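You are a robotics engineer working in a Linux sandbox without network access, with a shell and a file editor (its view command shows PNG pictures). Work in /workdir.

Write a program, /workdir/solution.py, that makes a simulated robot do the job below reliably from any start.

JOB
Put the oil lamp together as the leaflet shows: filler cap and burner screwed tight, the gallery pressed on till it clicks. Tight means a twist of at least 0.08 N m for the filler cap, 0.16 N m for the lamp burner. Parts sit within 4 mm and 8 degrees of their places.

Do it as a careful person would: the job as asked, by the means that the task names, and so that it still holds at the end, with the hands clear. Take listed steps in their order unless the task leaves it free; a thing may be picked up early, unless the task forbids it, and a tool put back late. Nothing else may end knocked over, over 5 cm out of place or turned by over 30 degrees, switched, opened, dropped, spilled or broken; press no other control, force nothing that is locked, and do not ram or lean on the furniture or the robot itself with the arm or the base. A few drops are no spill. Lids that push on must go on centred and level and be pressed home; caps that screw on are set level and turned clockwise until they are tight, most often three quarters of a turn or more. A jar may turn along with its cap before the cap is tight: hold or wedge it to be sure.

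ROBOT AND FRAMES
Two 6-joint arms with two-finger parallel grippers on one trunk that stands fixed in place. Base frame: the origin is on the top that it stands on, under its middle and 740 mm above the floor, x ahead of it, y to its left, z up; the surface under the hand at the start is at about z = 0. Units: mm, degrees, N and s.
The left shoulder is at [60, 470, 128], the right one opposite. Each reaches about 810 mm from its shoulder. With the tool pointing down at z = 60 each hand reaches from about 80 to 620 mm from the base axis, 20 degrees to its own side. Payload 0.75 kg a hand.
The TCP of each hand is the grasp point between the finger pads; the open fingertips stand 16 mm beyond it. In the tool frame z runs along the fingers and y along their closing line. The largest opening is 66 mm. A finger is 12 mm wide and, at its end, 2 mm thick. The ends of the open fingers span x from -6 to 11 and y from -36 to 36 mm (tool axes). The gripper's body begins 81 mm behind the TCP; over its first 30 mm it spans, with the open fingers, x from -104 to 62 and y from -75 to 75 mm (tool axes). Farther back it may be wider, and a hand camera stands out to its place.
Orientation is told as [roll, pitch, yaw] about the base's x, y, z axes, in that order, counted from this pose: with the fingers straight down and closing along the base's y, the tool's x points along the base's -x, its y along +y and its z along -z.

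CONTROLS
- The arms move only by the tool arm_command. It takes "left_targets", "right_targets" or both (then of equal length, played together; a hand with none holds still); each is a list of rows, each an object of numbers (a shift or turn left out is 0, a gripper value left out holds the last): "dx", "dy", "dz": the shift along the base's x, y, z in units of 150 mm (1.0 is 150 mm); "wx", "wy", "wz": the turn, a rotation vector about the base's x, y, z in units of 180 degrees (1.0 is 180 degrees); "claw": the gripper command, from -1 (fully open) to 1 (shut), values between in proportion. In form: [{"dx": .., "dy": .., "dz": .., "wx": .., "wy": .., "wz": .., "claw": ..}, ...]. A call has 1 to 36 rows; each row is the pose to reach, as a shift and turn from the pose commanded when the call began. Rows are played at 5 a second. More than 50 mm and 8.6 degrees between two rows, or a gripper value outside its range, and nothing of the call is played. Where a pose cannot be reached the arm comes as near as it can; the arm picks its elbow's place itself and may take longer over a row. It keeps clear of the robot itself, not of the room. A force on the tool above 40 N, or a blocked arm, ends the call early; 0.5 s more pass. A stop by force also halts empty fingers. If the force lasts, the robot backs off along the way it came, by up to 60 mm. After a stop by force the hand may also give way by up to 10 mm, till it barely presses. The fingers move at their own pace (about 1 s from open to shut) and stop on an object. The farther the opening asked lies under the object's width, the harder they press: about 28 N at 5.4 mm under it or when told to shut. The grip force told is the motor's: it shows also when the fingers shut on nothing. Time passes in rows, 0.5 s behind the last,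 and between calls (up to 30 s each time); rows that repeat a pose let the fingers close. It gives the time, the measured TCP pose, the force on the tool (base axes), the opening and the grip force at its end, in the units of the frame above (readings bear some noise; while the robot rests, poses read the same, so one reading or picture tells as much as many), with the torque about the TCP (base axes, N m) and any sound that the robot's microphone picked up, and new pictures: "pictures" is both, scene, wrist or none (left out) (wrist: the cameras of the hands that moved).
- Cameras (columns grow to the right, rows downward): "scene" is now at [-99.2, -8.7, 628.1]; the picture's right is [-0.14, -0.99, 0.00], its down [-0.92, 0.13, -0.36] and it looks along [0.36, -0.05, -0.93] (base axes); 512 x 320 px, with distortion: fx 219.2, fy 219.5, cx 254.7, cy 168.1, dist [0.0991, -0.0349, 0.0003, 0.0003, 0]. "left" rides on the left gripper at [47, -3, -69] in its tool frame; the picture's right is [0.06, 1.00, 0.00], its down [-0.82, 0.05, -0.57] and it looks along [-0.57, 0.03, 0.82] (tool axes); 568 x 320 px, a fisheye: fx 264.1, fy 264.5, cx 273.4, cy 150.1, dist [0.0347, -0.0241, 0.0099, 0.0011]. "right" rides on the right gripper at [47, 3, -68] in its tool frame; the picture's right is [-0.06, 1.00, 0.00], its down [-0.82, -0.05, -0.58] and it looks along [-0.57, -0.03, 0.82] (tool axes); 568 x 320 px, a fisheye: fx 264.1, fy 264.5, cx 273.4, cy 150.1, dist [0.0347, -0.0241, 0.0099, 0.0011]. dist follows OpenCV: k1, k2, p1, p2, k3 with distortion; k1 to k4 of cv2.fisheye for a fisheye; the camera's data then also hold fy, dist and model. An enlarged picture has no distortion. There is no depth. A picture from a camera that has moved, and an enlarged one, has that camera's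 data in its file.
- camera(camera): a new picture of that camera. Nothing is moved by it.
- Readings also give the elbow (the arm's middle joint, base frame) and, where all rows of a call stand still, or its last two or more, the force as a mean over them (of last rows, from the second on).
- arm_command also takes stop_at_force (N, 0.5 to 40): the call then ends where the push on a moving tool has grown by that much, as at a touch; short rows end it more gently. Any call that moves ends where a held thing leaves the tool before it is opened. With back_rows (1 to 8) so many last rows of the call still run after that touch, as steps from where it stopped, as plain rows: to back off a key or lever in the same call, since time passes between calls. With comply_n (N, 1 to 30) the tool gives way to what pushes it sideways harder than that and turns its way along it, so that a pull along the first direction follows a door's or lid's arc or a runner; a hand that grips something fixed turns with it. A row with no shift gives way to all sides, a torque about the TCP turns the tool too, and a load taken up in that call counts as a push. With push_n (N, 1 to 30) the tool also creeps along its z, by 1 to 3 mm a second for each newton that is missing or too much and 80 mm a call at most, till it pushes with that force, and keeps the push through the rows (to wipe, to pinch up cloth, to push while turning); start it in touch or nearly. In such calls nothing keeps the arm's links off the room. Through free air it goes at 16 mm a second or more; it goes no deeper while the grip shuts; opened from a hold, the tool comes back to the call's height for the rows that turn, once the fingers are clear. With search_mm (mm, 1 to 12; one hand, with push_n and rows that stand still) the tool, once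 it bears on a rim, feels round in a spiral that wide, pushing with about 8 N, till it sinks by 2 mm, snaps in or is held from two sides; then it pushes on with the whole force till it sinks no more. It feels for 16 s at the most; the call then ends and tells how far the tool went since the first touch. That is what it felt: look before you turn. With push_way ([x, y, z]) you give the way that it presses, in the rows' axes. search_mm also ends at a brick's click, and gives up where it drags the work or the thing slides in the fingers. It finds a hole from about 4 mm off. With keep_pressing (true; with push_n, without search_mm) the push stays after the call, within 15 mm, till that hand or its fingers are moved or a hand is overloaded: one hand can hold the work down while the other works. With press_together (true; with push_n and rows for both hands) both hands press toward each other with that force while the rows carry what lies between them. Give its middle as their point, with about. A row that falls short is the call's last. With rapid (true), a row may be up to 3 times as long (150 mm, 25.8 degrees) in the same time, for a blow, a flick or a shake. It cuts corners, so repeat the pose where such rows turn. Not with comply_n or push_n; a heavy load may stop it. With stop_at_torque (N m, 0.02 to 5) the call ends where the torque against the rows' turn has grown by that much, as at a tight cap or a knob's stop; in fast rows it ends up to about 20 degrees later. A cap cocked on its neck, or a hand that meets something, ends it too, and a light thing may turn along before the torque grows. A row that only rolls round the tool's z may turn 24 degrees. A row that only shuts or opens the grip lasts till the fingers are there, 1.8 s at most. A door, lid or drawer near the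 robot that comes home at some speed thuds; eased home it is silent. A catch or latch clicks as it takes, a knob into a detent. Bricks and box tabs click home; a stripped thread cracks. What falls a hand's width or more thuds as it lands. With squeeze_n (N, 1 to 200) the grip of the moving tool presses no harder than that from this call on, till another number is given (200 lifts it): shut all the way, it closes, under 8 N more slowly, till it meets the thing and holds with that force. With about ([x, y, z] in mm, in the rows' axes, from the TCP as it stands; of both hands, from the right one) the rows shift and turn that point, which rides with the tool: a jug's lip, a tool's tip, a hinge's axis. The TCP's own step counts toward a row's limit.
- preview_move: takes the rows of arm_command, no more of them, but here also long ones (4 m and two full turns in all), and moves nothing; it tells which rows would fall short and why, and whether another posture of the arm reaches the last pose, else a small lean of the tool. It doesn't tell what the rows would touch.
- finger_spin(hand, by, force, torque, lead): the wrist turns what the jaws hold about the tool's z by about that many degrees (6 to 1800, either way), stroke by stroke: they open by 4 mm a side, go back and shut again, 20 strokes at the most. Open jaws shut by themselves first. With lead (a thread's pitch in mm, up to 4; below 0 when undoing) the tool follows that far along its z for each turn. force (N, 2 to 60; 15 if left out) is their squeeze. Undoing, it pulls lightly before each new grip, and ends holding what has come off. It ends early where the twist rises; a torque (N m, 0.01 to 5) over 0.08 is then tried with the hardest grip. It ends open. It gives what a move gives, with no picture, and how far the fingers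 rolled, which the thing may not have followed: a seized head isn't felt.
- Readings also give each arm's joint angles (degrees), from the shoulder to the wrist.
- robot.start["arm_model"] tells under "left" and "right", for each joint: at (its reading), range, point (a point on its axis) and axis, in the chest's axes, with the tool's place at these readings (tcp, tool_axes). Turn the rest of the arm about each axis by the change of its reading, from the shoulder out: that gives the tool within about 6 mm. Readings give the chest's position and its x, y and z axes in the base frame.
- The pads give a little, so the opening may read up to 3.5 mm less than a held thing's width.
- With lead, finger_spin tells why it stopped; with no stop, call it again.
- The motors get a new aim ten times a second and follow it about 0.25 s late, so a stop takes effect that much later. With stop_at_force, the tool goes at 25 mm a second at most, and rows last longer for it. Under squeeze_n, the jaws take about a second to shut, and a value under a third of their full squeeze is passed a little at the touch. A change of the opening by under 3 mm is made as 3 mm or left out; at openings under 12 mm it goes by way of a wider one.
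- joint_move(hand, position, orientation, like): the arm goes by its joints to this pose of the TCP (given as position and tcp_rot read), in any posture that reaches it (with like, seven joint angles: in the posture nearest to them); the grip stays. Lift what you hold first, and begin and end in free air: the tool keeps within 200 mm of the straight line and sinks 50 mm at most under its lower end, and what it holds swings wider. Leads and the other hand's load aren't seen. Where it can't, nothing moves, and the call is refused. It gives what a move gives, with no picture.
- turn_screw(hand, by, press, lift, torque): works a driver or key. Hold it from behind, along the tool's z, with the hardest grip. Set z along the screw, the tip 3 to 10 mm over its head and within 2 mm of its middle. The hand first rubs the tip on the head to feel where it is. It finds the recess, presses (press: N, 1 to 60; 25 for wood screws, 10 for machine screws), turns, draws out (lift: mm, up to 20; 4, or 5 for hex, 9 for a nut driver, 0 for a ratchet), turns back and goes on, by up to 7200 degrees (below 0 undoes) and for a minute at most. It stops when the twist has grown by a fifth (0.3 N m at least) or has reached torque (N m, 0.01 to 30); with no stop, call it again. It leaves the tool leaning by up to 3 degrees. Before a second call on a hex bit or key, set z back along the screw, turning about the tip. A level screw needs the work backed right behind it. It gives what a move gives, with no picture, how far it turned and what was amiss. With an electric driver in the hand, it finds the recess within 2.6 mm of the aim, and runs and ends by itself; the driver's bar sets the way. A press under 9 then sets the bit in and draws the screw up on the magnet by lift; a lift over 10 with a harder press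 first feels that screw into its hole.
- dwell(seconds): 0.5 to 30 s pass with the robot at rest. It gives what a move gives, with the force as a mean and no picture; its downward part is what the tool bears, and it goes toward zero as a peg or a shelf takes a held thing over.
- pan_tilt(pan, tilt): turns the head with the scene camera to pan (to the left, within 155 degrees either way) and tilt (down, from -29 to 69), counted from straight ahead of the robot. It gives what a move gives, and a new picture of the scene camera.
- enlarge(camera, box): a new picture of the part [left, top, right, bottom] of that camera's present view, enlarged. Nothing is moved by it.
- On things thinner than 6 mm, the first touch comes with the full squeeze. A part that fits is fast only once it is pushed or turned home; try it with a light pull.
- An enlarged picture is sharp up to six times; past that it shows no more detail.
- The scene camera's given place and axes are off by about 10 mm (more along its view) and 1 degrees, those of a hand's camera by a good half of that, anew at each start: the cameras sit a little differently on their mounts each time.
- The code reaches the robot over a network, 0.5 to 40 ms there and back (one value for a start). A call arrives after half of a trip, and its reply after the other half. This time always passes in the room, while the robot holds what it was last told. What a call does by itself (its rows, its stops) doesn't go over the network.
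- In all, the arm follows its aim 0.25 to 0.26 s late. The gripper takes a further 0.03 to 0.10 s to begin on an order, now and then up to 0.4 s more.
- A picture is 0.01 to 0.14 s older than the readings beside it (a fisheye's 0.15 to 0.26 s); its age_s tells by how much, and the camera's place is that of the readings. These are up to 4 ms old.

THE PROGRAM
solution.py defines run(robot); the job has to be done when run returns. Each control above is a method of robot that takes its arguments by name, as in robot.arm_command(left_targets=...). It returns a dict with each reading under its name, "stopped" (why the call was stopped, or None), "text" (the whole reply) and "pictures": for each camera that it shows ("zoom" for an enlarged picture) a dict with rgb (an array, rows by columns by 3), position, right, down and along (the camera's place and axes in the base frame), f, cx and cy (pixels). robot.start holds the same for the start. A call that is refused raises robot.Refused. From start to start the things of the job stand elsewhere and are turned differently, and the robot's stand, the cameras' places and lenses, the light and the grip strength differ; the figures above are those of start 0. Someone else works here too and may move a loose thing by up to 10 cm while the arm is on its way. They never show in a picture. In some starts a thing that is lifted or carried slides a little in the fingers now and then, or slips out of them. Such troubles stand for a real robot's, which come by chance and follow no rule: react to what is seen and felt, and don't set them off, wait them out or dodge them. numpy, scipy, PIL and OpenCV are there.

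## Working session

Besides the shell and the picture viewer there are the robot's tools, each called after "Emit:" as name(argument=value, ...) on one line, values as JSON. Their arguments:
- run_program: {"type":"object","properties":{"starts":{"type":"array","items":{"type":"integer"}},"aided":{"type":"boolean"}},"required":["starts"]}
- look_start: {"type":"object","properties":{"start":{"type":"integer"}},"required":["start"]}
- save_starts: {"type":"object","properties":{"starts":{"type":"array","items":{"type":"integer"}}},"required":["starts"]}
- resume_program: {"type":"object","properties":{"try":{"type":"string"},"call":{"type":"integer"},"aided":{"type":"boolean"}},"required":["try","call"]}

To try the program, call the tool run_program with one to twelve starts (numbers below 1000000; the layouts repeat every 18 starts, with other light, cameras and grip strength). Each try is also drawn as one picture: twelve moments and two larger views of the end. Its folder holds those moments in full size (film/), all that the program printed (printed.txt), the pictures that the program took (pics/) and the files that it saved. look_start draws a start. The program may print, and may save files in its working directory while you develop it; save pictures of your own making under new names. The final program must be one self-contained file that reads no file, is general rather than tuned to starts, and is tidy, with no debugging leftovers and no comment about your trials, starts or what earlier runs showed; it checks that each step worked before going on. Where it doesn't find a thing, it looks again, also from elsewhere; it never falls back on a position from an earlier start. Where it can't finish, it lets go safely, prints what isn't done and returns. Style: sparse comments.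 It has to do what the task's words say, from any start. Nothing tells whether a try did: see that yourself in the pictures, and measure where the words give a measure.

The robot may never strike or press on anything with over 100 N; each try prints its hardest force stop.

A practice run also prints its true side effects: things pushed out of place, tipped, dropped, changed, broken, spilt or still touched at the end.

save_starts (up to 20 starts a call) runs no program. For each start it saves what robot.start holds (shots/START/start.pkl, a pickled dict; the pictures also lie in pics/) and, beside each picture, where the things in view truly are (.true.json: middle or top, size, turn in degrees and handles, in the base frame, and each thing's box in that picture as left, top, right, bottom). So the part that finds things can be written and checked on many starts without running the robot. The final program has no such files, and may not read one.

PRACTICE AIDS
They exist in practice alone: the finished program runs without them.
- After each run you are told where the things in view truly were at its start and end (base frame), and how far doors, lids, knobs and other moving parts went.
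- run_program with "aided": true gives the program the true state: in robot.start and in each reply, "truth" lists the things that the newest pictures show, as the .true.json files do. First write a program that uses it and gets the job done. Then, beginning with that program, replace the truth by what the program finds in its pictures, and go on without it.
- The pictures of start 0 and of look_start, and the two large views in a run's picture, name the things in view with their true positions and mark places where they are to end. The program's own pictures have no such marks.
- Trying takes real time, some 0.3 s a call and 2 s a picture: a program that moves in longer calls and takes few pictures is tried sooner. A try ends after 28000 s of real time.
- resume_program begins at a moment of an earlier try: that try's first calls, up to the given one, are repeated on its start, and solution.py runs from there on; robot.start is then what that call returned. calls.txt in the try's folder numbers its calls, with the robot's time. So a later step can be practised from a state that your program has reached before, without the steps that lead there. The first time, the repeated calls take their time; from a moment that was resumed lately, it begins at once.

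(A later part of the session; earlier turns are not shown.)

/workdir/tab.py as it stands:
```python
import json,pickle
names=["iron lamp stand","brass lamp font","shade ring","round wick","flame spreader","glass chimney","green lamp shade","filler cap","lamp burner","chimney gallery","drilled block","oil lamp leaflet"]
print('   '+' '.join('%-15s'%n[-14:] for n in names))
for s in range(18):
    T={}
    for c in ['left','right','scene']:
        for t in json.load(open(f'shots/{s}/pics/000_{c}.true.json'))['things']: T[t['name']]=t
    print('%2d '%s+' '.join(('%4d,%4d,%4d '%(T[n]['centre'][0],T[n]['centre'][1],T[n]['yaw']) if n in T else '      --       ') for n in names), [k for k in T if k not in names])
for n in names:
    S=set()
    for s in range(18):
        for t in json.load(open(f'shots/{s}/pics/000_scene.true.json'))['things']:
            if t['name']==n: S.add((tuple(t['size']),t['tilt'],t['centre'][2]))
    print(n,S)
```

```bash
cd /workdir; ls runs/004_start0/pics | grep png | tr '\n' ' '; python3 -c "
import glob,numpy as np,cv2
f=sorted(glob.glob('runs/004_start0/pics/*zoom*.png'))
ims=[cv2.imread(x) for x in f]
a=np.vstack([np.hstack(ims[1:3]),np.hstack(ims[3:5])])
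cv2.imwrite('pics/leaf.png',cv2.resize(a,None,fx=1.6,fy=1.6,interpolation=cv2.INTER_CUBIC))
b=[i[:,96:416] for i in ims[5:]]
cv2.imwrite('pics/parts.png',np.vstack([np.hstack(b[:5]),np.hstack(b[5:10])]))
"
```

```text
000_left.png 000_right.png 000_scene.png 002_scene.png 003_zoom.png 004_zoom.png 005_zoom.png 006_zoom.png 007_zoom.png 008_scene.png 009_zoom.png 010_zoom.png 011_zoom.png 012_zoom.png 013_zoom.png 014_zoom.png 015_zoom.png 016_zoom.png 017_zoom.png 018_zoom.png 
```

View /workdir/pics/leaf.png

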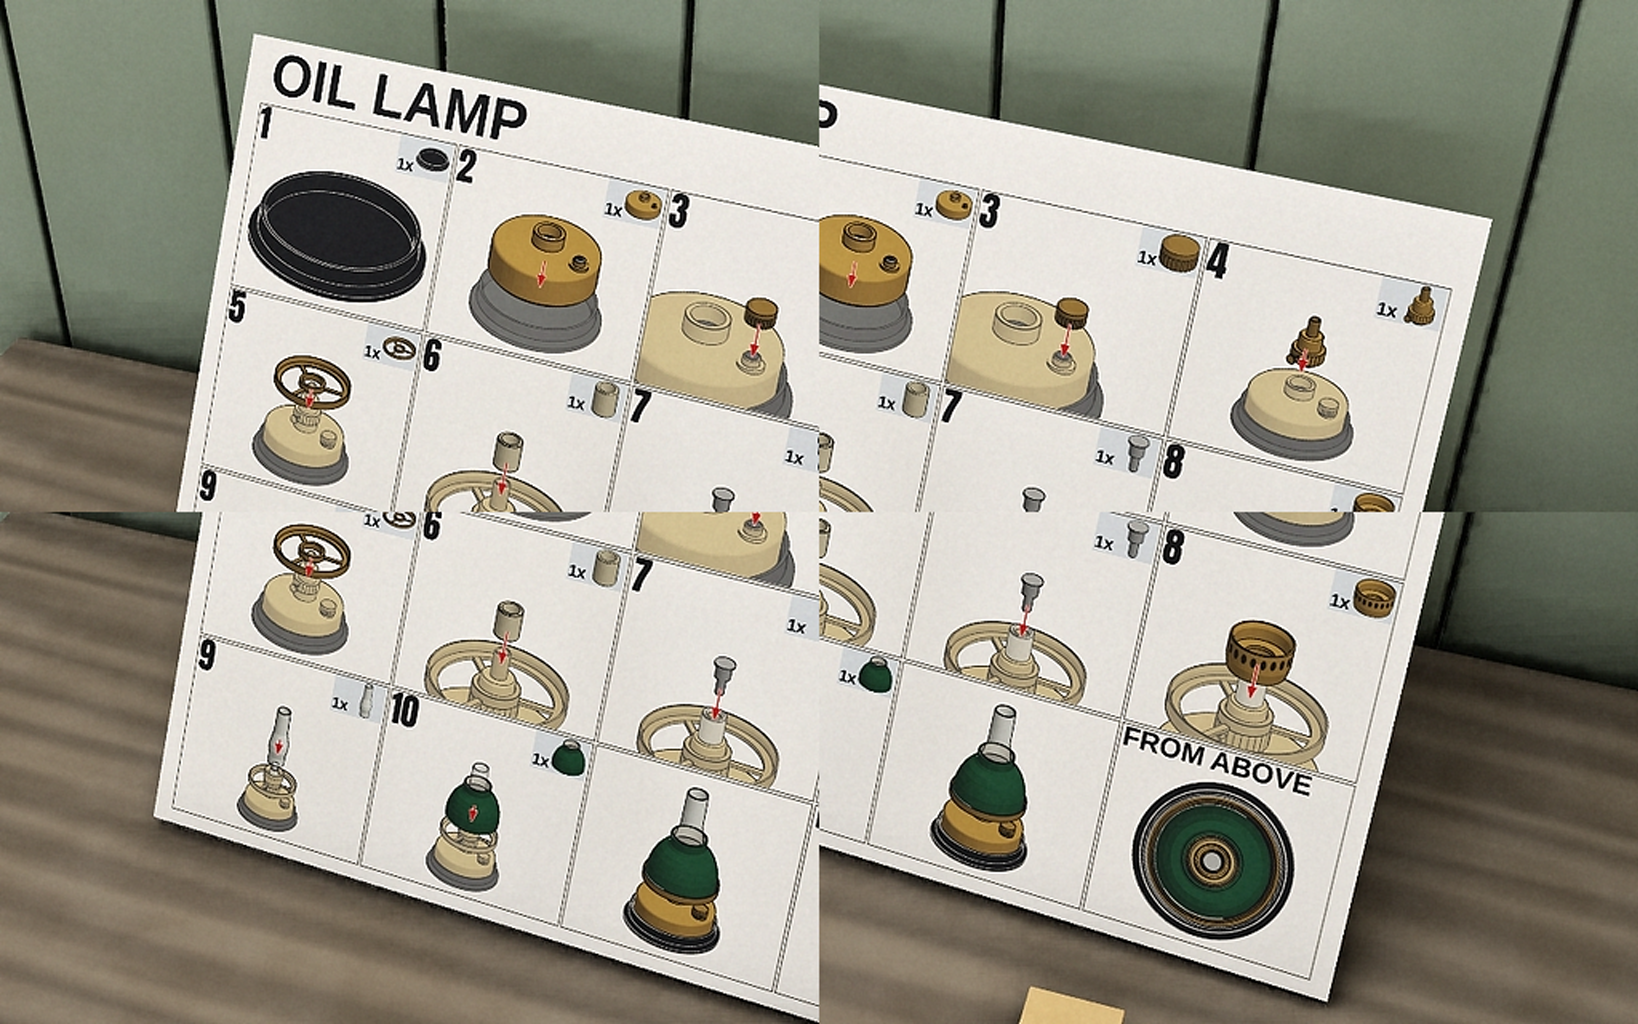

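View /workdir/pics/parts.png

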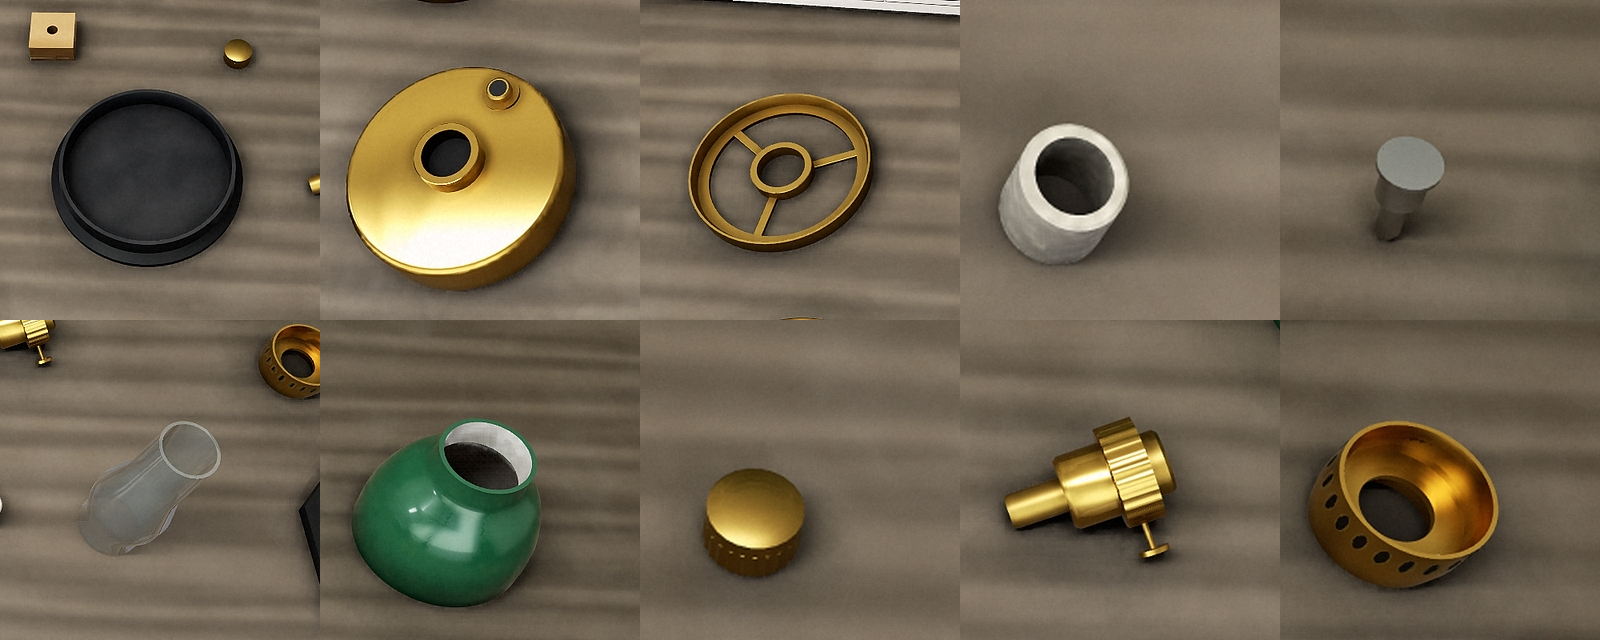

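```bash
mkdir -p /workdir/src /workdir/dev; cd /workdir
cat > dev/base.py <<'E'
import numpy as np, cv2, pickle
from scipy.spatial.transform import Rotation as Rot
DOWN=np.diag([-1.,1,-1])
def rv(v): return Rot.from_rotvec(np.radians(v)).as_matrix()
def unrv(R): return np.degrees(Rot.from_matrix(R).as_rotvec())
def rz(a): return rv([0,0,a])
def ry(a): return rv([0,a,0])
def rx(a): return rv([a,0,0])
def toolR(yaw,tilt=0): return rz(yaw)@ry(-tilt)@DOWN
SG={'left':1,'right':-1}
def fk(h,q):
    s=SG[h]; q=np.array(q,float)
    if len(q)==7: q=q[[0,1,3,4,5,6]]
    B=rz(-s*q[0]); e=np.array([60,470*s,128.])+B@ry(q[1])@[60,0,300]
    F=B@ry(q[1]+q[2]); w=e+F[:,2]*300
    R=F@rz(-s*q[3])@ry(q[4])@rz(-s*q[5])
    return w+R[:,2]*200,R
def pose(r,h):
    return np.array(r[h+'_position']),Rot.from_euler('xyz',r[h+'_tcp_rot'],degrees=True).as_matrix()@DOWN
class Log:
    def __init__(s,robot):
        s.robot=robot; s.last=robot.start; s.log=[('start',{},robot.start)]
    def call(s,name,**k):
        r=getattr(s.robot,name)(**k); s.log.append((name,k,r))
        if 'left_position' in r: s.last=r
        return r
    def save(s): pickle.dump(s.log,open('log.pkl','wb'))
    def rows(s,dp,dw,n,claw=None):
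        out=[]
        for i in range(1,n+1):
            d=dict(zip(['dx','dy','dz','wx','wy','wz'],[float(x) for x in np.r_[np.array(dp)/150,np.array(dw)/180]*i/n]))
            if claw is not None: d['claw']=claw
            out.append(d)
        return out
    def rel(s,h,dp,dw=(0,0,0),n=None,hold=0,claw=None,step=40,**k):
        n=n or int(max(1,np.ceil(np.linalg.norm(dp)/step),np.ceil(np.linalg.norm(dw)/8)))
        rows=s.rows(dp,dw,n,claw); rows+=[rows[-1]]*hold
        return s.call('arm_command',**{h+'_targets':rows},**k)
    def go(s,h,p,R=None,**k):
        p0,R0=pose(s.last,h)
        return s.rel(h,np.array(p)-p0,unrv(R@R0.T) if R is not None else np.zeros(3),**k)
    def show(s,h,tag=''):
        r=s.last; print(tag,r['time'],r[h+'_position'],r[h+'_tcp_rot'],'F',r[h+'_wrist_force'],'T',r[h+'_torque'],'o',r[h+'_opening'],r[h+'_finger_force'],r['stopped'] or '')
    def truth(s):
        for n,k,r in s.log[::-1]:
            if r.get('truth'): return {t['name'].split()[-1]:t for t in r['truth']}
E
cat > solution.py <<'E'
import sys; sys.path.insert(0,'/workdir/dev')
from base import *
import time
def run(robot):
    g=Log(robot); t0=time.time()
    g.go('left',[200,450,300])
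    h='right'
    g.go(h,[250,-50,200],toolR(55)); g.show(h,'go')
    for i in range(3):
        g.call('dwell',seconds=0.5); g.show(h,'dwell')
    for ax in range(3):
        for sg in (1,1,1,1,1,-1,-1,-1,-1,-1):
            d=np.zeros(3); d[ax]=sg
            g.rel(h,d); g.show(h,f'{ax} {sg}')
    for ax in range(3):
        for sg in (1,1,-1,-1):
            d=np.zeros(3); d[ax]=sg
            g.rel(h,[0,0,0],d); g.show(h,f'rot {ax} {sg}')
    print('real',time.time()-t0)
    r=g.call('camera',camera='right'); print(r['text'], r.keys())
    r=g.call('enlarge',camera='right',box=[184,0,384,112]); print(r['text'],{k:(v if k!='rgb' else v.shape) for k,v in r['pictures']['zoom'].items()})
    r=g.call('enlarge',camera='right',box=[84,0,484,225]); print(r['text'],{k:(v if k!='rgb' else v.shape) for k,v in r['pictures']['zoom'].items()})
    print('real',time.time()-t0)
    g.go(h,[300,-100,150],toolR(0)); 
    g.go(h,[300,-100,180],toolR(-90)); 
    g.call('pan_tilt',pan=-10,tilt=45)
    r=g.call('enlarge',camera='scene',box=[150,70,370,210])
    g.go(h,[300,-100,180],toolR(0)); 
    r=g.call('enlarge',camera='scene',box=[150,70,370,210])
    g.save()
E
```

```text
(no output)
```

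Emit:
run_program(starts=[0], aided=true)

```text
start 0: the program ran to its end; ended at 48 s after 56 calls; force stops 0; side effects: none; picture: runs/005_start0/film.png
truly, at the start (base frame, mm): iron lamp stand middle [244.0, -6.0, 13.0], turned -98.0 degrees; brass lamp font middle [114.0, 200.0, 30.0], turned -25.0 degrees; shade ring middle [308.0, 244.0, 6.0], turned -100.0 degrees; round wick middle [99.0, -141.0, 13.0], turned -26.0 degrees; flame spreader middle [379.0, -199.0, 16.0], turned 174.0 degrees; glass chimney middle [92.0, -231.0, 75.0], turned -21.0 degrees; green lamp shade middle [352.0, -330.0, 44.0], turned 121.0 degrees; filler cap middle [367.0, -88.0, 8.0], turned 21.0 degrees; lamp burner middle [235.0, -176.0, 14.0], turned 160.0 degrees; chimney gallery middle [212.0, -393.0, 14.0], turned -97.0 degrees; drilled block middle [383.0, 80.0, 10.0], turned -90.0 degrees; oil lamp leaflet middle [554.0, 183.0, 133.0], turned -94.0 degrees
truly, at the end (base frame, mm): iron lamp stand middle [244.0, -6.0, 13.0], turned -98.0 degrees; brass lamp font middle [114.0, 200.0, 30.0], turned -25.0 degrees; shade ring middle [308.0, 244.0, 6.0], turned -100.0 degrees; round wick middle [99.0, -141.0, 13.0], turned -26.0 degrees; flame spreader middle [379.0, -199.0, 16.0], turned 174.0 degrees; glass chimney middle [92.0, -231.0, 75.0], turned -21.0 degrees; green lamp shade middle [352.0, -330.0, 44.0], turned 121.0 degrees; filler cap middle [367.0, -88.0, 8.0], turned 21.0 degrees; lamp burner middle [235.0, -176.0, 14.0], turned 160.0 degrees; chimney gallery middle [212.0, -393.0, 14.0], turned -97.0 degrees; drilled block middle [383.0, 80.0, 10.0], turned -90.0 degrees; oil lamp leaflet middle [554.0, 183.0, 133.0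], turned -94.0 degrees
.0 0.0 
2 -1 26.8 [248.6, -51.3, 196.7] [0.4, 1.2, 54.8] F [-0.2, 0.4, -1.2] T [-0.01, 0.0, -0.02] o 66.0 0.1 
2 -1 27.5 [248.7, -51.3, 196.7] [0.4, 1.2, 54.8] F [1.7, 4.1, 2.5] T [-0.17, 0.07, 0.04] o 66.0 0.0 
2 -1 28.2 [249.1, -50.7, 196.7] [0.4, 1.0, 54.8] F [3.2, 6.1, 3.3] T [-0.16, 0.06, -0.02] o 66.0 0.1 
2 -1 28.9 [249.3, -50.3, 196.6] [0.4, 0.9, 54.8] F [3.2, 5.2, 3.1] T [-0.15, 0.06, -0.03] o 66.0 0.1 
2 -1 29.7 [249.2, -50.8, 194.8] [0.4, 1.0, 54.8] F [3.6, 7.4, 3.2] T [-0.19, 0.09, 0.0] o 66.0 0.0 
rot 0 1 30.4 [249.4, -49.8, 188.8] [0.6, 0.7, 54.8] F [4.6, 10.4, 3.3] T [-0.21, 0.02, -0.03] o 66.0 0.1 
rot 0 1 31.3 [249.1, -49.1, 186.9] [0.9, 0.2, 54.8] F [5.6, 11.8, 3.6] T [-0.24, 0.04, -0.02] o 66.0 0.0 
rot 0 -1 32.0 [248.2, -51.5, 187.7] [0.8, 0.8, 54.8] F [-2.2, -2.9, -5.0] T [0.17, -0.05, 0.01] o 66.0 0.0 
rot 0 -1 33.0 [248.5, -52.5, 192.3] [0.4, 1.0, 54.8] F [-2.9, -5.9, -4.7] T [0.17, -0.02, 0.01] o 66.0 0.1 
rot 1 1 33.7 [248.2, -51.6, 196.9] [1.0, 1.0, 54.8] F [-3.8, -8.7, -4.4] T [0.17, -0.13, 0.0] o 66.0 0.1 
rot 1 1 34.4 [247.6, -52.2, 198.6] [1.8, 1.3, 54.7] F [-4.7, -9.6, -3.6] T [0.14, -0.11, -0.1] o 66.0 0.1 
rot 1 -1 35.1 [249.3, -53.0, 199.0] [1.5, 1.3, 54.9] F [-2.8, -7.7, -1.7] T [-0.05, 0.07, 0.01] o 66.0 0.1 
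rot 1 -1 35.9 [250.4, -50.8, 197.8] [0.6, 0.4, 54.9] F [2.5, 5.1, 3.0] T [-0.15, 0.14, 0.04] o 66.0 0.0 
rot 2 1 36.6 [250.1, -51.5, 197.0] [0.5, 0.5, 55.6] F [2.0, 6.2, 3.3] T [-0.16, 0.11, -0.03] o 66.0 0.2 
rot 2 1 37.3 [249.7, -51.3, 197.0] [0.4, 0.5, 56.5] F [-0.4, -1.0, -0.5] T [0.2, 0.01, -0.02] o 66.0 0.0 
rot 2 -1 38.0 [249.1, -51.3, 196.7] [0.5, 0.6, 56.3] F [-0.5, -3.9, -2.6] T [0.14, -0.13, 0.05] o 66.0 0.0 
rot 2 -1 38.8 [249.3, -51.5, 196.7] [0.4, 0.6, 55.3] F [0.4, 0.8, 0.7] T [0.01, 0.05, 0.02] o 66.0 0.2 
real 24.978371381759644
taken dict_keys(['stopped', 'text', 'taken', 'truth', 'pictures'])
2.42 times; it has an f, cx and cy of its own {'position': array([221.7, -87.8, 266.2]), 'right': array([-0.7865,  0.6176,  0.0065]), 'down': array([0.5124, 0.6467, 0.5649]), 'along': array([ 0.3447,  0.4476, -0.8251]), 'f': 639.0, 'cx': 250.3, 'cy': 545.2, 'age_s': 0.176, 'rgb': (568, 568, 3)}
1.00 times; it has an f, cx and cy of its own {'position': array([221.7, -87.8, 266.2]), 'right': array([-0.7865,  0.6176,  0.0064]), 'down': array([0.5124, 0.6467, 0.5649]), 'along': array([ 0.3447,  0.4476, -0.8251]), 'f': 264.5, 'cx': 260.2, 'cy': 344.5, 'age_s': 0.173, 'rgb': (568, 568, 3)}
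real 28.415406465530396
```

```bash
cd /workdir; head -30 runs/005_start0/printed.txt | cut -c1-100; python3 -c "
import pickle,numpy as np,cv2
L=pickle.load(open('runs/005_start0/log.pkl','rb'))
ims=[p['rgb'] for n,k,r in L[1:] for p in r.get('pictures',{}).values()]
print([i.shape for i in ims])
a=np.zeros((568+320,568*3,3),np.uint8)
a[:320,:568]=ims[0]; a[:568,568:1136]=ims[1]; a[:568,1136:]=ims[2]; a[568:,:512]=ims[4]; a[568:,568:568+512]=ims[5];a[320:568,:512]=ims[3][:248]
cv2.imwrite('pics/a.png',a[...,::-1])
"
```

```text
go 4.9 [248.5, -55.1, 199.6] [0.4, 0.7, 54.4] F [-3.8, -9.2, -3.6] T [-0.24, 0.04, -0.01] o 66.0 0.0
dwell 5.9 [248.8, -53.7, 198.9] [0.4, 0.6, 54.5] F [-3.9, -9.9, -3.3] T [-0.2, 0.04, -0.03] o 66.0 0
dwell 6.9 [248.9, -53.5, 199.0] [0.4, 0.6, 54.6] F [-4.5, -9.1, -3.1] T [-0.23, 0.02, -0.04] o 66.0 
dwell 8.0 [248.9, -53.3, 199.1] [0.4, 0.6, 54.6] F [-3.0, -7.6, -3.1] T [-0.18, 0.02, 0.0] o 66.0 0.
0 1 8.7 [248.7, -53.2, 199.3] [0.5, 0.5, 54.7] F [-3.3, -6.4, -2.4] T [-0.2, 0.02, -0.03] o 66.0 0.0
0 1 9.4 [249.1, -53.2, 199.4] [0.5, 0.5, 54.8] F [-4.0, -9.0, -3.4] T [-0.1, -0.01, -0.05] o 66.0 0.
0 1 10.1 [249.8, -53.4, 199.5] [0.5, 0.5, 54.8] F [-3.7, -7.6, -2.4] T [-0.08, -0.01, -0.04] o 66.0 
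0 1 10.8 [251.3, -53.3, 199.2] [0.5, 0.5, 54.8] F [-6.1, -10.5, -3.3] T [-0.03, -0.05, 0.0] o 66.0 0
0 1 11.6 [251.8, -53.5, 199.1] [0.5, 0.5, 54.8] F [-4.5, -9.6, -3.6] T [-0.07, -0.01, 0.0] o 66.0 0.
0 -1 12.3 [251.9, -53.4, 199.2] [0.5, 0.5, 54.8] F [-4.4, -7.6, -2.9] T [-0.07, -0.03, 0.01] o 66.0 
0 -1 13.0 [252.0, -53.3, 199.2] [0.5, 0.4, 54.8] F [-4.2, -6.3, -2.1] T [-0.09, -0.01, 0.01] o 66.0 
0 -1 13.8 [252.0, -53.3, 199.2] [0.5, 0.4, 54.8] F [-2.7, -5.1, -1.6] T [-0.05, -0.01, 0.0] o 66.0 0
0 -1 14.5 [251.3, -52.8, 199.0] [0.5, 0.4, 54.8] F [-1.1, -4.8, -1.2] T [-0.1, 0.01, 0.0] o 66.0 0.0
0 -1 15.2 [250.6, -52.3, 199.2] [0.5, 0.4, 54.8] F [1.5, 1.2, 2.3] T [-0.18, 0.03, 0.03] o 66.0 0.1 
1 1 15.9 [249.8, -52.0, 198.8] [0.5, 0.4, 54.9] F [-2.4, -5.4, -0.9] T [-0.09, -0.02, 0.0] o 66.0 0.
1 1 16.6 [249.7, -51.3, 199.7] [0.5, 0.3, 54.9] F [-4.9, -10.3, -5.0] T [0.17, -0.13, 0.03] o 66.0 0
1 1 17.4 [249.8, -50.3, 199.1] [0.5, 0.3, 54.9] F [-3.6, -10.9, -5.3] T [0.15, -0.13, 0.02] o 66.0 0
1 1 18.1 [249.6, -49.4, 199.0] [0.5, 0.3, 54.9] F [-4.2, -10.3, -4.7] T [0.17, -0.1, 0.03] o 66.0 0.
1 1 18.8 [249.7, -48.4, 199.7] [0.5, 0.3, 54.9] F [-4.5, -11.2, -5.0] T [0.15, -0.11, -0.01] o 66.0 
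1 -1 19.5 [249.6, -48.3, 199.7] [0.5, 0.3, 54.9] F [-1.1, -3.3, -0.5] T [0.02, -0.01, 0.06] o 66.0 0
1 -1 20.3 [249.6, -48.3, 199.6] [0.5, 0.3, 54.9] F [1.6, 2.7, 2.5] T [-0.12, 0.01, 0.02] o 66.0 0.1 
1 -1 21.0 [249.3, -48.9, 198.4] [0.5, 0.5, 54.9] F [1.8, 4.7, 4.6] T [-0.17, 0.05, -0.01] o 66.0 0.1
1 -1 21.7 [249.3, -49.1, 197.9] [0.5, 0.6, 54.9] F [1.7, 5.7, 3.8] T [-0.11, 0.04, -0.01] o 66.0 0.1
1 -1 22.4 [248.7, -50.3, 194.4] [0.4, 1.0, 54.9] F [3.5, 8.3, 3.7] T [-0.21, 0.07, 0.0] o 66.0 0.0 
2 1 23.2 [249.0, -50.4, 194.4] [0.4, 1.0, 54.8] F [1.6, 2.8, 0.2] T [0.01, -0.05, -0.01] o 66.0 0.2 
2 1 23.9 [249.0, -50.5, 194.4] [0.4, 1.0, 54.8] F [0.3, 0.8, -1.0] T [0.17, -0.15, -0.02] o 66.0 0.1
2 1 24.6 [248.8, -50.9, 194.5] [0.4, 1.2, 54.8] F [-1.5, -1.9, -2.1] T [0.18, -0.07, -0.03] o 66.0 0
2 1 25.3 [248.6, -51.7, 195.2] [0.3, 1.4, 54.8] F [-2.8, -4.8, -4.9] T [0.13, -0.13, 0.01] o 66.0 0.
2 1 26.1 [248.5, -51.4, 196.5] [0.4, 1.3, 54.8] F [-1.9, -6.6, -4.7] T [0.14, -0.07, 0.0] o 66.0 0.0
2 -1 26.8 [248.6, -51.3, 196.7] [0.4, 1.2, 54.8] F [-0.2, 0.4, -1.2] T [-0.01, 0.0, -0.02] o 66.0 0.
[(320, 568, 3), (568, 568, 3), (568, 568, 3), (320, 512, 3), (320, 512, 3), (320, 512, 3)]
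```

View /workdir/pics/a.png

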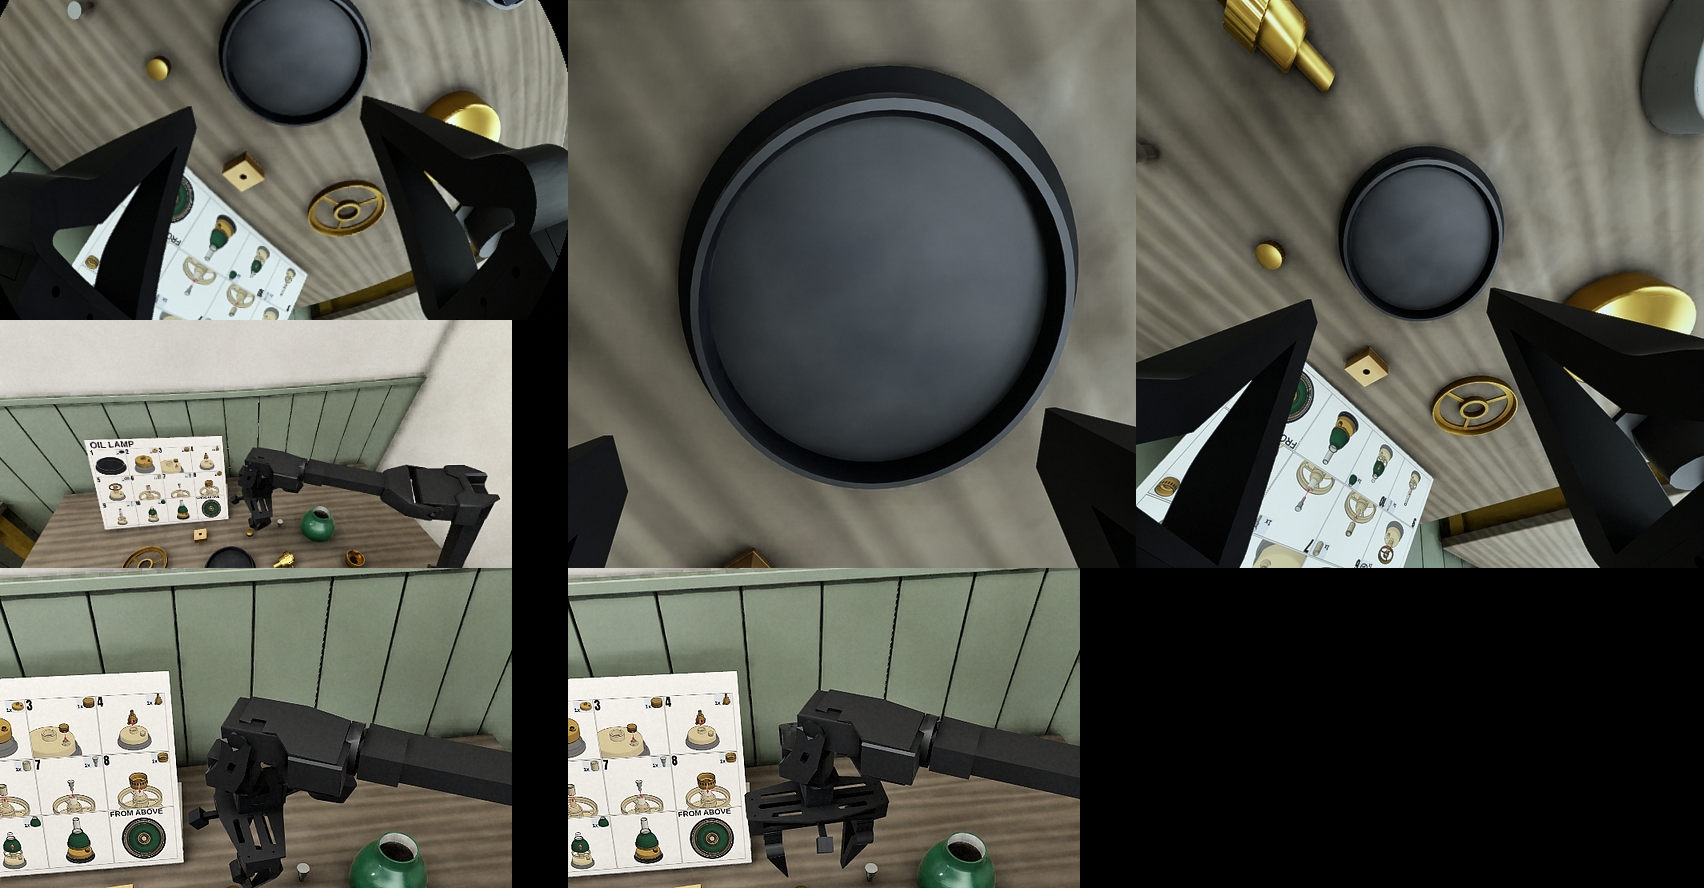

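```bash
cd /workdir; cat >> dev/base.py <<'E'
def wrap(a): return (np.asarray(a)+180)%360-180
L1=np.hypot(60,300); A1=np.degrees(np.arctan2(60,300))
def ik(h,p,R,flip=False):
    s=SG[h]; w=np.array(p)-200*R[:,2]-[60,470*s,128]
    az=np.degrees(np.arctan2(w[1],w[0])); r=np.hypot(w[0],w[1]); d=np.hypot(r,w[2])
    c=(d*d-L1**2-300**2)/(2*L1*300)
    if c>1: return None
    b=np.degrees(np.arccos(c)); up=np.degrees(np.arctan2(r,w[2])-np.arctan2(300*np.sin(np.radians(b)),L1+300*c))
    q2=up-A1; q4=b+A1
    M=(rz(az)@ry(q2+q4)).T@R
    a,b2,c2=Rot.from_matrix(M).as_euler('ZYZ',degrees=True)
    if flip: a,b2,c2=wrap(a+180),-b2,wrap(c2+180)
    return np.array([-s*az,q2,q4,-s*a,b2,-s*c2])
def jac(h,q):
    p,R=fk(h,q); J=np.zeros((6,6))
    for i in range(6):
        d=np.array(q,float); d[i]+=.01; p2,R2=fk(h,d)
        J[:3,i]=(p2-p)/np.radians(.01)/1000; J[3:,i]=unrv(R2@R.T)/.01
    return J
E
cat > dev/an1.py <<'E'
from base import *
np.set_printoptions(precision=2,suppress=True,linewidth=200)
L=pickle.load(open('runs/005_start0/log.pkl','rb'))
h='right'
p,R=pose(L[0][2],h)
print(fk(h,L[0][2]['arm_model'][h]['at'])[0],p)
for n,k,r in L:
    if h+'_position' not in r: continue
    if h+'_targets' in k:
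        t=k[h+'_targets'][-1]; p=p+150*np.array([t['dx'],t['dy'],t['dz']]); R=rv(180*np.array([t['wx'],t['wy'],t['wz']]))@R
    qc=ik(h,p,R); q=ik(h,*pose(r,h)); tau=jac(h,q).T@np.r_[r[h+'_wrist_force'],r[h+'_torque']]
    print(q[:3],qc-q,tau)
E
python3 dev/an1.py | awk 'NR<4 || NR>5'
```

```text
[ 278.84 -218.42  326.71] [ 278.7 -218.8  326.8]
[48.97 -1.62 72.72] [0. 0. 0. 0. 0. 0.] [ 0.47 -0.   -0.19  0.28 -0.17  0.03]
[48.97 -1.66 72.79] [ 0.    0.04 -0.07 -0.07  0.1  -0.02] [ 0.13 -0.15 -0.8   0.01 -0.37  0.  ]
[65.38 20.07 68.07] [ 0.3   0.41 -0.84 -0.6  -0.06 -0.13] [ 0.12  0.92  3.07 -0.02  2.24  0.04]
[65.39 20.11 67.98] [ 0.29  0.37 -0.76 -0.6  -0.11 -0.14] [-0.19  1.01  2.65 -0.15  1.8   0.  ]
[65.39 20.02 68.08] [ 0.18  0.55 -1.   -0.68  0.07 -0.15] [ 0.14  0.78  2.27 -0.    1.63  0.03]
[65.34 20.06 68.  ] [ 0.11  0.6  -1.06 -0.68  0.08 -0.12] [-0.08  0.94  2.97 -0.08  2.05  0.05]
[65.25 20.08 67.94] [ 0.09  0.67 -1.15 -0.68  0.09 -0.14] [ 0.06  0.56  2.39 -0.01  1.75  0.04]
[65.09 20.24 67.76] [ 0.14  0.61 -1.11 -0.68  0.12 -0.09] [0.53 0.66 3.28 0.16 2.42 0.  ]
[65.02 20.25 67.77] [ 0.1   0.7  -1.27 -0.68  0.18 -0.13] [ 0.03  0.96  3.14 -0.04  2.17  0.  ]
[65.01 20.28 67.7 ] [ 0.21  0.57 -1.05 -0.68  0.1  -0.01] [ 0.38  0.76  2.57  0.09  1.8  -0.01]
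[65.02 20.23 67.77] [ 0.32  0.52 -0.98 -0.66  0.17  0.1 ] [ 0.55  0.51  2.12  0.18  1.57 -0.01]
[65.02 20.23 67.77] [ 0.44  0.43 -0.83 -0.66  0.12  0.21] [0.15 0.37 1.61 0.03 1.19 0.  ]
[65.12 20.27 67.76] [ 0.45  0.3  -0.67 -0.66  0.09  0.22] [-0.46  0.3   1.37 -0.24  1.06  0.  ]
[65.23 20.3  67.66] [ 0.45  0.17 -0.43 -0.66 -0.02  0.23] [-0.37 -0.76 -0.84 -0.21 -0.16 -0.03]
[65.33 20.29 67.76] [ 0.4   0.39 -0.85 -0.66  0.18  0.27] [-0.02  0.07  1.46 -0.07  1.25  0.  ]
[65.39 20.35 67.49] [ 0.39  0.54 -0.9  -0.65  0.18  0.27] [ 0.13  1.27  3.44 -0.02  2.07 -0.03]
[65.43 20.56 67.29] [ 0.4   0.53 -1.02 -0.65  0.3   0.28] [-0.54  1.44  3.55 -0.32  2.09 -0.02]
[65.5  20.73 67.05] [ 0.39  0.58 -1.1  -0.65  0.34  0.26] [-0.16  1.18  3.3  -0.12  2.02 -0.03]
[65.54 20.95 66.57] [ 0.4   0.56 -0.95 -0.65  0.2   0.26] [-0.24  1.27  3.57 -0.16  2.23  0.01]
[65.55 20.96 66.55] [ 0.33  0.34 -0.61 -0.65  0.08  0.2 ] [-0.1  -0.04  0.77 -0.07  0.67 -0.06]
[65.55 20.96 66.58] [ 0.28  0.14 -0.31 -0.65 -0.01  0.15] [-0.14 -0.82 -1.22 -0.1  -0.51 -0.02]
[65.54 20.95 66.82] [ 0.24 -0.06 -0.23 -0.68 -0.09  0.11] [ 0.12 -1.59 -2.14  0.05 -0.82  0.01]
[65.52 20.98 66.86] [ 0.21 -0.3   0.05 -0.7  -0.22  0.08] [ 0.35 -1.23 -2.13  0.16 -1.06  0.01]
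[65.54 20.98 67.54] [ 0.14 -0.51 -0.31 -0.68 -0.07  0.01] [ 0.1  -0.88 -2.61  0.03 -1.57  0.  ]
[65.5  20.99 67.53] [ 0.18 -0.5  -0.51 -0.68  0.12 -0.05] [-0.15  0.09 -0.71 -0.1  -0.67  0.01]
[65.5  20.97 67.56] [ 0.18 -0.47 -0.75 -0.68  0.33 -0.04] [ 0.01  0.3  -0.08 -0.06 -0.39  0.02]
[65.48 21.02 67.46] [ 0.2  -0.52 -0.86 -0.71  0.29 -0.03] [0.24 0.62 0.88 0.12 0.27 0.03]
[65.49 21.01 67.35] [ 0.19 -0.5  -0.95 -0.65  0.14 -0.04] [ 0.28  1.7   2.33  0.04  0.91 -0.01]
[65.48 20.98 67.14] [ 0.2  -0.45 -0.96 -0.73  0.23 -0.04] [-0.45  1.54  2.52 -0.22  1.18 -0.  ]
[65.48 20.93 67.18] [ 0.2  -0.42 -0.78 -0.71  0.11 -0.04] [ 0.14  0.58  0.31  0.06 -0.05  0.02]
[65.47 20.94 67.16] [ 0.21 -0.44 -0.55 -0.71 -0.09 -0.03] [ 0.1  -0.66 -1.4   0.03 -0.69 -0.04]
[65.47 20.95 67.15] [ 0.21 -0.46 -0.33 -0.68 -0.1  -0.03] [-0.21 -0.88 -2.12 -0.08 -1.19  0.02]
[65.48 20.97 67.13] [ 0.2  -0.49 -0.11 -0.66 -0.19 -0.03] [-0.39 -0.85 -1.91 -0.15 -1.04  0.03]
[65.46 20.93 67.55] [ 0.22 -0.45 -0.32 -0.68 -0.12 -0.  ] [-0.11 -0.71 -2.32 -0.03 -1.42  0.  ]
[65.43 20.87 68.78] [ 0.07 -1.11 -0.46 -0.4   0.1  -0.13] [ 0.01 -0.63 -3.04 -0.03 -2.07  0.03]
[65.41 20.56 69.62] [-0.09 -1.5  -0.21 -0.18 -0.12 -0.28] [-0.15 -0.66 -3.47 -0.09 -2.38  0.02]
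[65.38 20.46 69.62] [ 0.12 -0.7  -1.29 -0.62  0.47 -0.08] [ 0.39  1.91  2.03  0.17  0.52 -0.01]
[65.45 20.5  68.68] [ 0.23 -0.03 -1.45 -0.68  0.59  0.01] [ 0.11  1.57  2.52  0.08  1.14 -0.01]
[65.27 20.6  67.66] [ 0.01  0.21 -0.94 -0.36  0.36 -0.2 ] [-0.05  1.16  2.91 -0.1   1.68 -0.  ]
[64.94 20.54 67.43] [-0.05  0.59 -1.21 -0.29  0.52 -0.37] [ 0.06  0.72  2.92 -0.03  1.95  0.09]
[64.84 20.59 67.27] [ 0.44  0.21 -0.55 -0.89 -0.24  0.29] [-0.28  0.27  2.12 -0.11  1.7  -0.01]
[65.28 20.57 67.52] [ 0.4  -0.09 -0.3  -0.76  0.13  0.27] [-0.04 -0.79 -1.78  0.04 -0.94 -0.04]
[65.32 20.49 67.8 ] [ 0.36 -0.02 -0.57 -0.68  0.2  -0.06] [ 0.31 -0.88 -2.03  0.19 -1.1   0.03]
[65.42 20.51 67.77] [ 0.26 -0.04 -0.53 -0.57  0.16 -0.26] [-0.04 -0.02  0.18  0.08  0.04  0.02]
[65.44 20.52 67.82] [ 0.24 -0.04 -0.59 -0.69  0.13  0.52] [-0.48  0.76  1.31 -0.3   0.57 -0.05]
[65.44 20.5  67.84] [ 0.24 -0.03 -0.61 -0.6   0.14  0.51] [ 0.   -0.25 -0.37  0.05 -0.17 -0.02]
[57.69 18.3  81.81] [-0.3  -1.1  -0.68  0.2   0.36  0.15] [-0.16 -0.19 -2.93 -0.02 -2.03  0.01]
[57.84 17.92 74.96] [-0.39 -1.63  0.13  0.83 -1.18 -0.19] [-0.2   2.03  1.95 -0.    0.33  0.01]
[57.92 17.88 74.78] [-0.46 -1.6   0.31  0.91 -1.35 -0.35] [-0.44  1.64  1.29 -0.13  0.02 -0.01]
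[56.02 17.49 75.3 ] [-0.2  -0.2  -1.38  0.21  0.56 -0.58] [0.12 1.21 2.02 0.07 0.81 0.04]
```

```bash
cd /workdir; cat >> dev/base.py <<'E'
LIM=np.array([[-175,175],[-104,70],[2,178],[-175,175],[-105,126],[-175,175]])
def okq(q,m=4): return q is not None and (q>LIM[:,0]+m).all() and (q<LIM[:,1]-m).all()
def camproj(c,P):
    R=np.array([c['right'],c['down'],c['along']]); q=(np.atleast_2d(P)-c['position'])@R.T
    if c.get('model')=='fisheye':
        r=np.hypot(q[:,0],q[:,1]); t=np.arctan2(r,q[:,2]); k=c['dist']; s=t*(1+k[0]*t**2+k[1]*t**4+k[2]*t**6+k[3]*t**8)/np.maximum(r,1e-9)
        xy=q[:,:2]*s[:,None]
    else:
        xy=q[:,:2]/q[:,2:]
        if 'dist' in c:
            r2=(xy**2).sum(1)[:,None]; k=c['dist']; xy=xy*(1+k[0]*r2+k[1]*r2*r2)
    return xy*[c['f'],c.get('fy',c['f'])]+[c['cx'],c['cy']]
def jgo(g,h,q1,hold=2,**k):
    p0,R0=pose(g.last,h); q0=ik(h,p0,R0)
    P=[fk(h,q0+(q1-q0)*t) for t in np.linspace(0,1,200)]
    s=np.r_[0,np.cumsum([max(np.linalg.norm(a[0]-b[0])/42,np.linalg.norm(unrv(a[1]@b[1].T))/7.5) for a,b in zip(P,P[1:])])]
    n=int(np.ceil(s[-1])); pts=[fk(h,q0+(q1-q0)*t) for t in np.interp(np.linspace(0,s[-1],n+1),s,np.linspace(0,1,200))][1:]
    pts+=[pts[-1]]*hold
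    while pts:
        ch,pts=pts[:18],pts[18:]
        rows=[dict(zip(['dx','dy','dz','wx','wy','wz'],map(float,np.r_[(p-p0)/150,unrv(R@R0.T)/180]))) for p,R in ch]
        r=g.call('arm_command',**{h+'_targets':rows},**k); p0,R0=ch[-1]
        if r['stopped']: print(r['text'][:300]); break
E
cat > solution.py <<'E'
import sys; sys.path.insert(0,'/workdir/dev')
from base import *
def run(robot):
    g=Log(robot); rng=np.random.default_rng(int(robot.start['left_position'][0]*10))
    T=g.truth(); park={'left':[200,450,300],'right':[200,-450,300]}
    for h in park: g.go(h,park[h],toolR(0))
    g.call('pan_tilt',pan=0,tilt=60)
    for b in ([64,40,320,200],[192,40,448,200],[64,140,320,300],[192,140,448,300]): g.call('enlarge',camera='scene',box=b)
    C=np.array([t['centre'] for t in T.values()]); names=list(T); seen={n:0 for n in names}
    for h in park:
        s=SG[h]; cnt=0
        while cnt<22:
            p=np.array([rng.uniform(100,380),s*rng.uniform(-20,450),rng.uniform(185,300)]); R=toolR(rng.uniform(-180,180),rng.choice([0,0,-20,-40,20,40]))
            q=ik(h,p,R)
            if not okq(q) or q[4]<25 or q[2]<25: continue
            q0=ik(h,*pose(g.last,h)); good=True
            for t in np.linspace(0,1,25):
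                a,B=fk(h,q0+(q-q0)*t)
                pts=a+np.array([[0,0,16],[-104,0,-81],[62,0,-70],[0,75,-81],[0,-75,-81],[-104,0,-160]])@B.T
                if pts[:,2].min()<165 or pts[:,0].max()>430 or np.hypot(pts[:,0],pts[:,1]).min()<110: good=False
            if not good: continue
            c=a+B@[47,0,-69]; d=(C-c)@B
            ax=np.array([-.57,0,.82]); dn=np.array([-.82,0,-.57]); z=d@ax; u=d[:,1]/z; v=d@dn/z
            vis=(z>0)&(np.abs(u)<.9)&(v>-1.1)&((v<-.3)|((np.abs(u)<.25)&(v<.6)))
            if vis.sum()<3: continue
            jgo(g,h,q); cnt+=1
            z=g.call('enlarge',camera=h,box=[84,0,484,225])['pictures']['zoom']
            fe=dict(robot.start['pictures'][h]); fe.update({k:z[k] for k in('position','right','down','along')})
            px=camproj(fe,C); cand=[i for i in np.where(vis)[0] if px[i,1]>15]
            cand.sort(key=lambda i:seen[names[i]])
            for i in cand[:2]:
                w=264*max(T[names[i]]['size'])*.55/np.linalg.norm(C[i]-c)+20
                b=[max(0,px[i,0]-w),max(0,px[i,1]-w),px[i,0]+w,px[i,1]+w]
                r=g.call('enlarge',camera=h,box=[float(x) for x in b]); r['part']=names[i]; seen[names[i]]+=1
        jgo(g,h,ik(h,park[h],toolR(0)))
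    print(seen)
    g.save()
E
```

```text
(no output)
```

Emit:
run_program(starts=[0,10], aided=true)

```text
start 0: the program crashed; ended at 22 s after 19 calls; force stops 0; side effects: none; picture: runs/006_start0/film.png
truly, at the start (base frame, mm): iron lamp stand middle [244.0, -6.0, 13.0], turned -98.0 degrees; brass lamp font middle [114.0, 200.0, 30.0], turned -25.0 degrees; shade ring middle [308.0, 244.0, 6.0], turned -100.0 degrees; round wick middle [99.0, -141.0, 13.0], turned -26.0 degrees; flame spreader middle [379.0, -199.0, 16.0], turned 174.0 degrees; glass chimney middle [92.0, -231.0, 75.0], turned -21.0 degrees; green lamp shade middle [352.0, -330.0, 44.0], turned 121.0 degrees; filler cap middle [367.0, -88.0, 8.0], turned 21.0 degrees; lamp burner middle [235.0, -176.0, 14.0], turned 160.0 degrees; chimney gallery middle [212.0, -393.0, 14.0], turned -97.0 degrees; drilled block middle [383.0, 80.0, 10.0], turned -90.0 degrees; oil lamp leaflet middle [554.0, 183.0, 133.0], turned -94.0 degrees
truly, at the end (base frame, mm): iron lamp stand middle [244.0, -6.0, 13.0], turned -98.0 degrees; brass lamp font middle [114.0, 200.0, 30.0], turned -25.0 degrees; shade ring middle [308.0, 244.0, 6.0], turned -100.0 degrees; round wick middle [99.0, -141.0, 13.0], turned -26.0 degrees; flame spreader middle [379.0, -199.0, 16.0], turned 174.0 degrees; glass chimney middle [92.0, -231.0, 75.0], turned -21.0 degrees; green lamp shade middle [352.0, -330.0, 44.0], turned 121.0 degrees; filler cap middle [367.0, -88.0, 8.0], turned 21.0 degrees; lamp burner middle [235.0, -176.0, 14.0], turned 160.0 degrees; chimney gallery middle [212.0, -393.0, 14.0], turned -97.0 degrees; drilled block middle [383.0, 80.0, 10.0], turned -90.0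 degrees; oil lamp leaflet middle [554.0, 183.0, 133.0], turned -94.0 degrees
Traceback (most recent call last):
  File "solution.py", line 34, in run
    r=g.call('enlarge',camera=h,box=[float(x) for x in b]); r['part']=names[i]; seen[names[i]]+=1
  File "/workdir/dev/base.py", line 24, in call
    r=getattr(s.robot,name)(**k); s.log.append((name,k,r))
Refused: 354.9542017806409 is not a number from 0 to 320

start 10: the program crashed; ended at 75 s after 65 calls; force stops 0; side effects: none; picture: runs/006_start10/film.png
truly, at the start (base frame, mm): iron lamp stand middle [313.0, 0.0, 13.0], turned -90.0 degrees; brass lamp font middle [102.0, 207.0, 30.0], turned 179.0 degrees; shade ring middle [270.0, 253.0, 6.0], turned 12.0 degrees; round wick middle [172.0, 66.0, 13.0], turned 39.0 degrees; flame spreader middle [430.0, -63.0, 16.0], turned 136.0 degrees; glass chimney middle [512.0, -79.0, 75.0], turned 130.0 degrees; green lamp shade middle [358.0, -221.0, 44.0], turned 89.0 degrees; filler cap middle [188.0, -2.0, 8.0], turned 23.0 degrees; lamp burner middle [131.0, -242.0, 14.0], turned -101.0 degrees; chimney gallery middle [139.0, -81.0, 14.0], turned 13.0 degrees; drilled block middle [433.0, 130.0, 10.0], turned -90.0 degrees; oil lamp leaflet middle [583.0, 286.0, 133.0], turned -88.0 degrees
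truly, at the end (base frame, mm): iron lamp stand middle [313.0, 0.0, 13.0], turned -90.0 degrees; brass lamp font middle [102.0, 207.0, 30.0], turned 179.0 degrees; shade ring middle [270.0, 253.0, 6.0], turned 12.0 degrees; round wick middle [172.0, 66.0, 13.0], turned 39.0 degrees; flame spreader middle [430.0, -63.0, 16.0], turned 136.0 degrees; glass chimney middle [512.0, -79.0, 75.0], turned 130.0 degrees; green lamp shade middle [358.0, -221.0, 44.0], turned 89.0 degrees; filler cap middle [188.0, -2.0, 8.0], turned 23.0 degrees; lamp burner middle [131.0, -242.0, 14.0], turned -101.0 degrees; chimney gallery middle [139.0, -81.0, 14.0], turned 13.0 degrees; drilled block middle [433.0, 130.0, 10.0], turned -90.0 degrees; oil lamp leaflet middle [583.0, 286.0, 133.0], turned -88.0 degrees
Traceback (most recent call last):
  File "solution.py", line 34, in run
    r=g.call('enlarge',camera=h,box=[float(x) for x in b]); r['part']=names[i]; seen[names[i]]+=1
  File "/workdir/dev/base.py", line 24, in call
    r=getattr(s.robot,name)(**k); s.log.append((name,k,r))
Refused: 339.5835766034681 is not a number from 0 to 320
```

```bash
cd /workdir; sed -i 's/px\[i,0\]+w,px\[i,1\]+w\]/min(568,px[i,0]+w),min(320,px[i,1]+w)]/' solution.py; sed -i 's/if px\[i,1\]>15\]/if 15<px[i,1]<300]/' solution.py
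```

```text
(no output)
```

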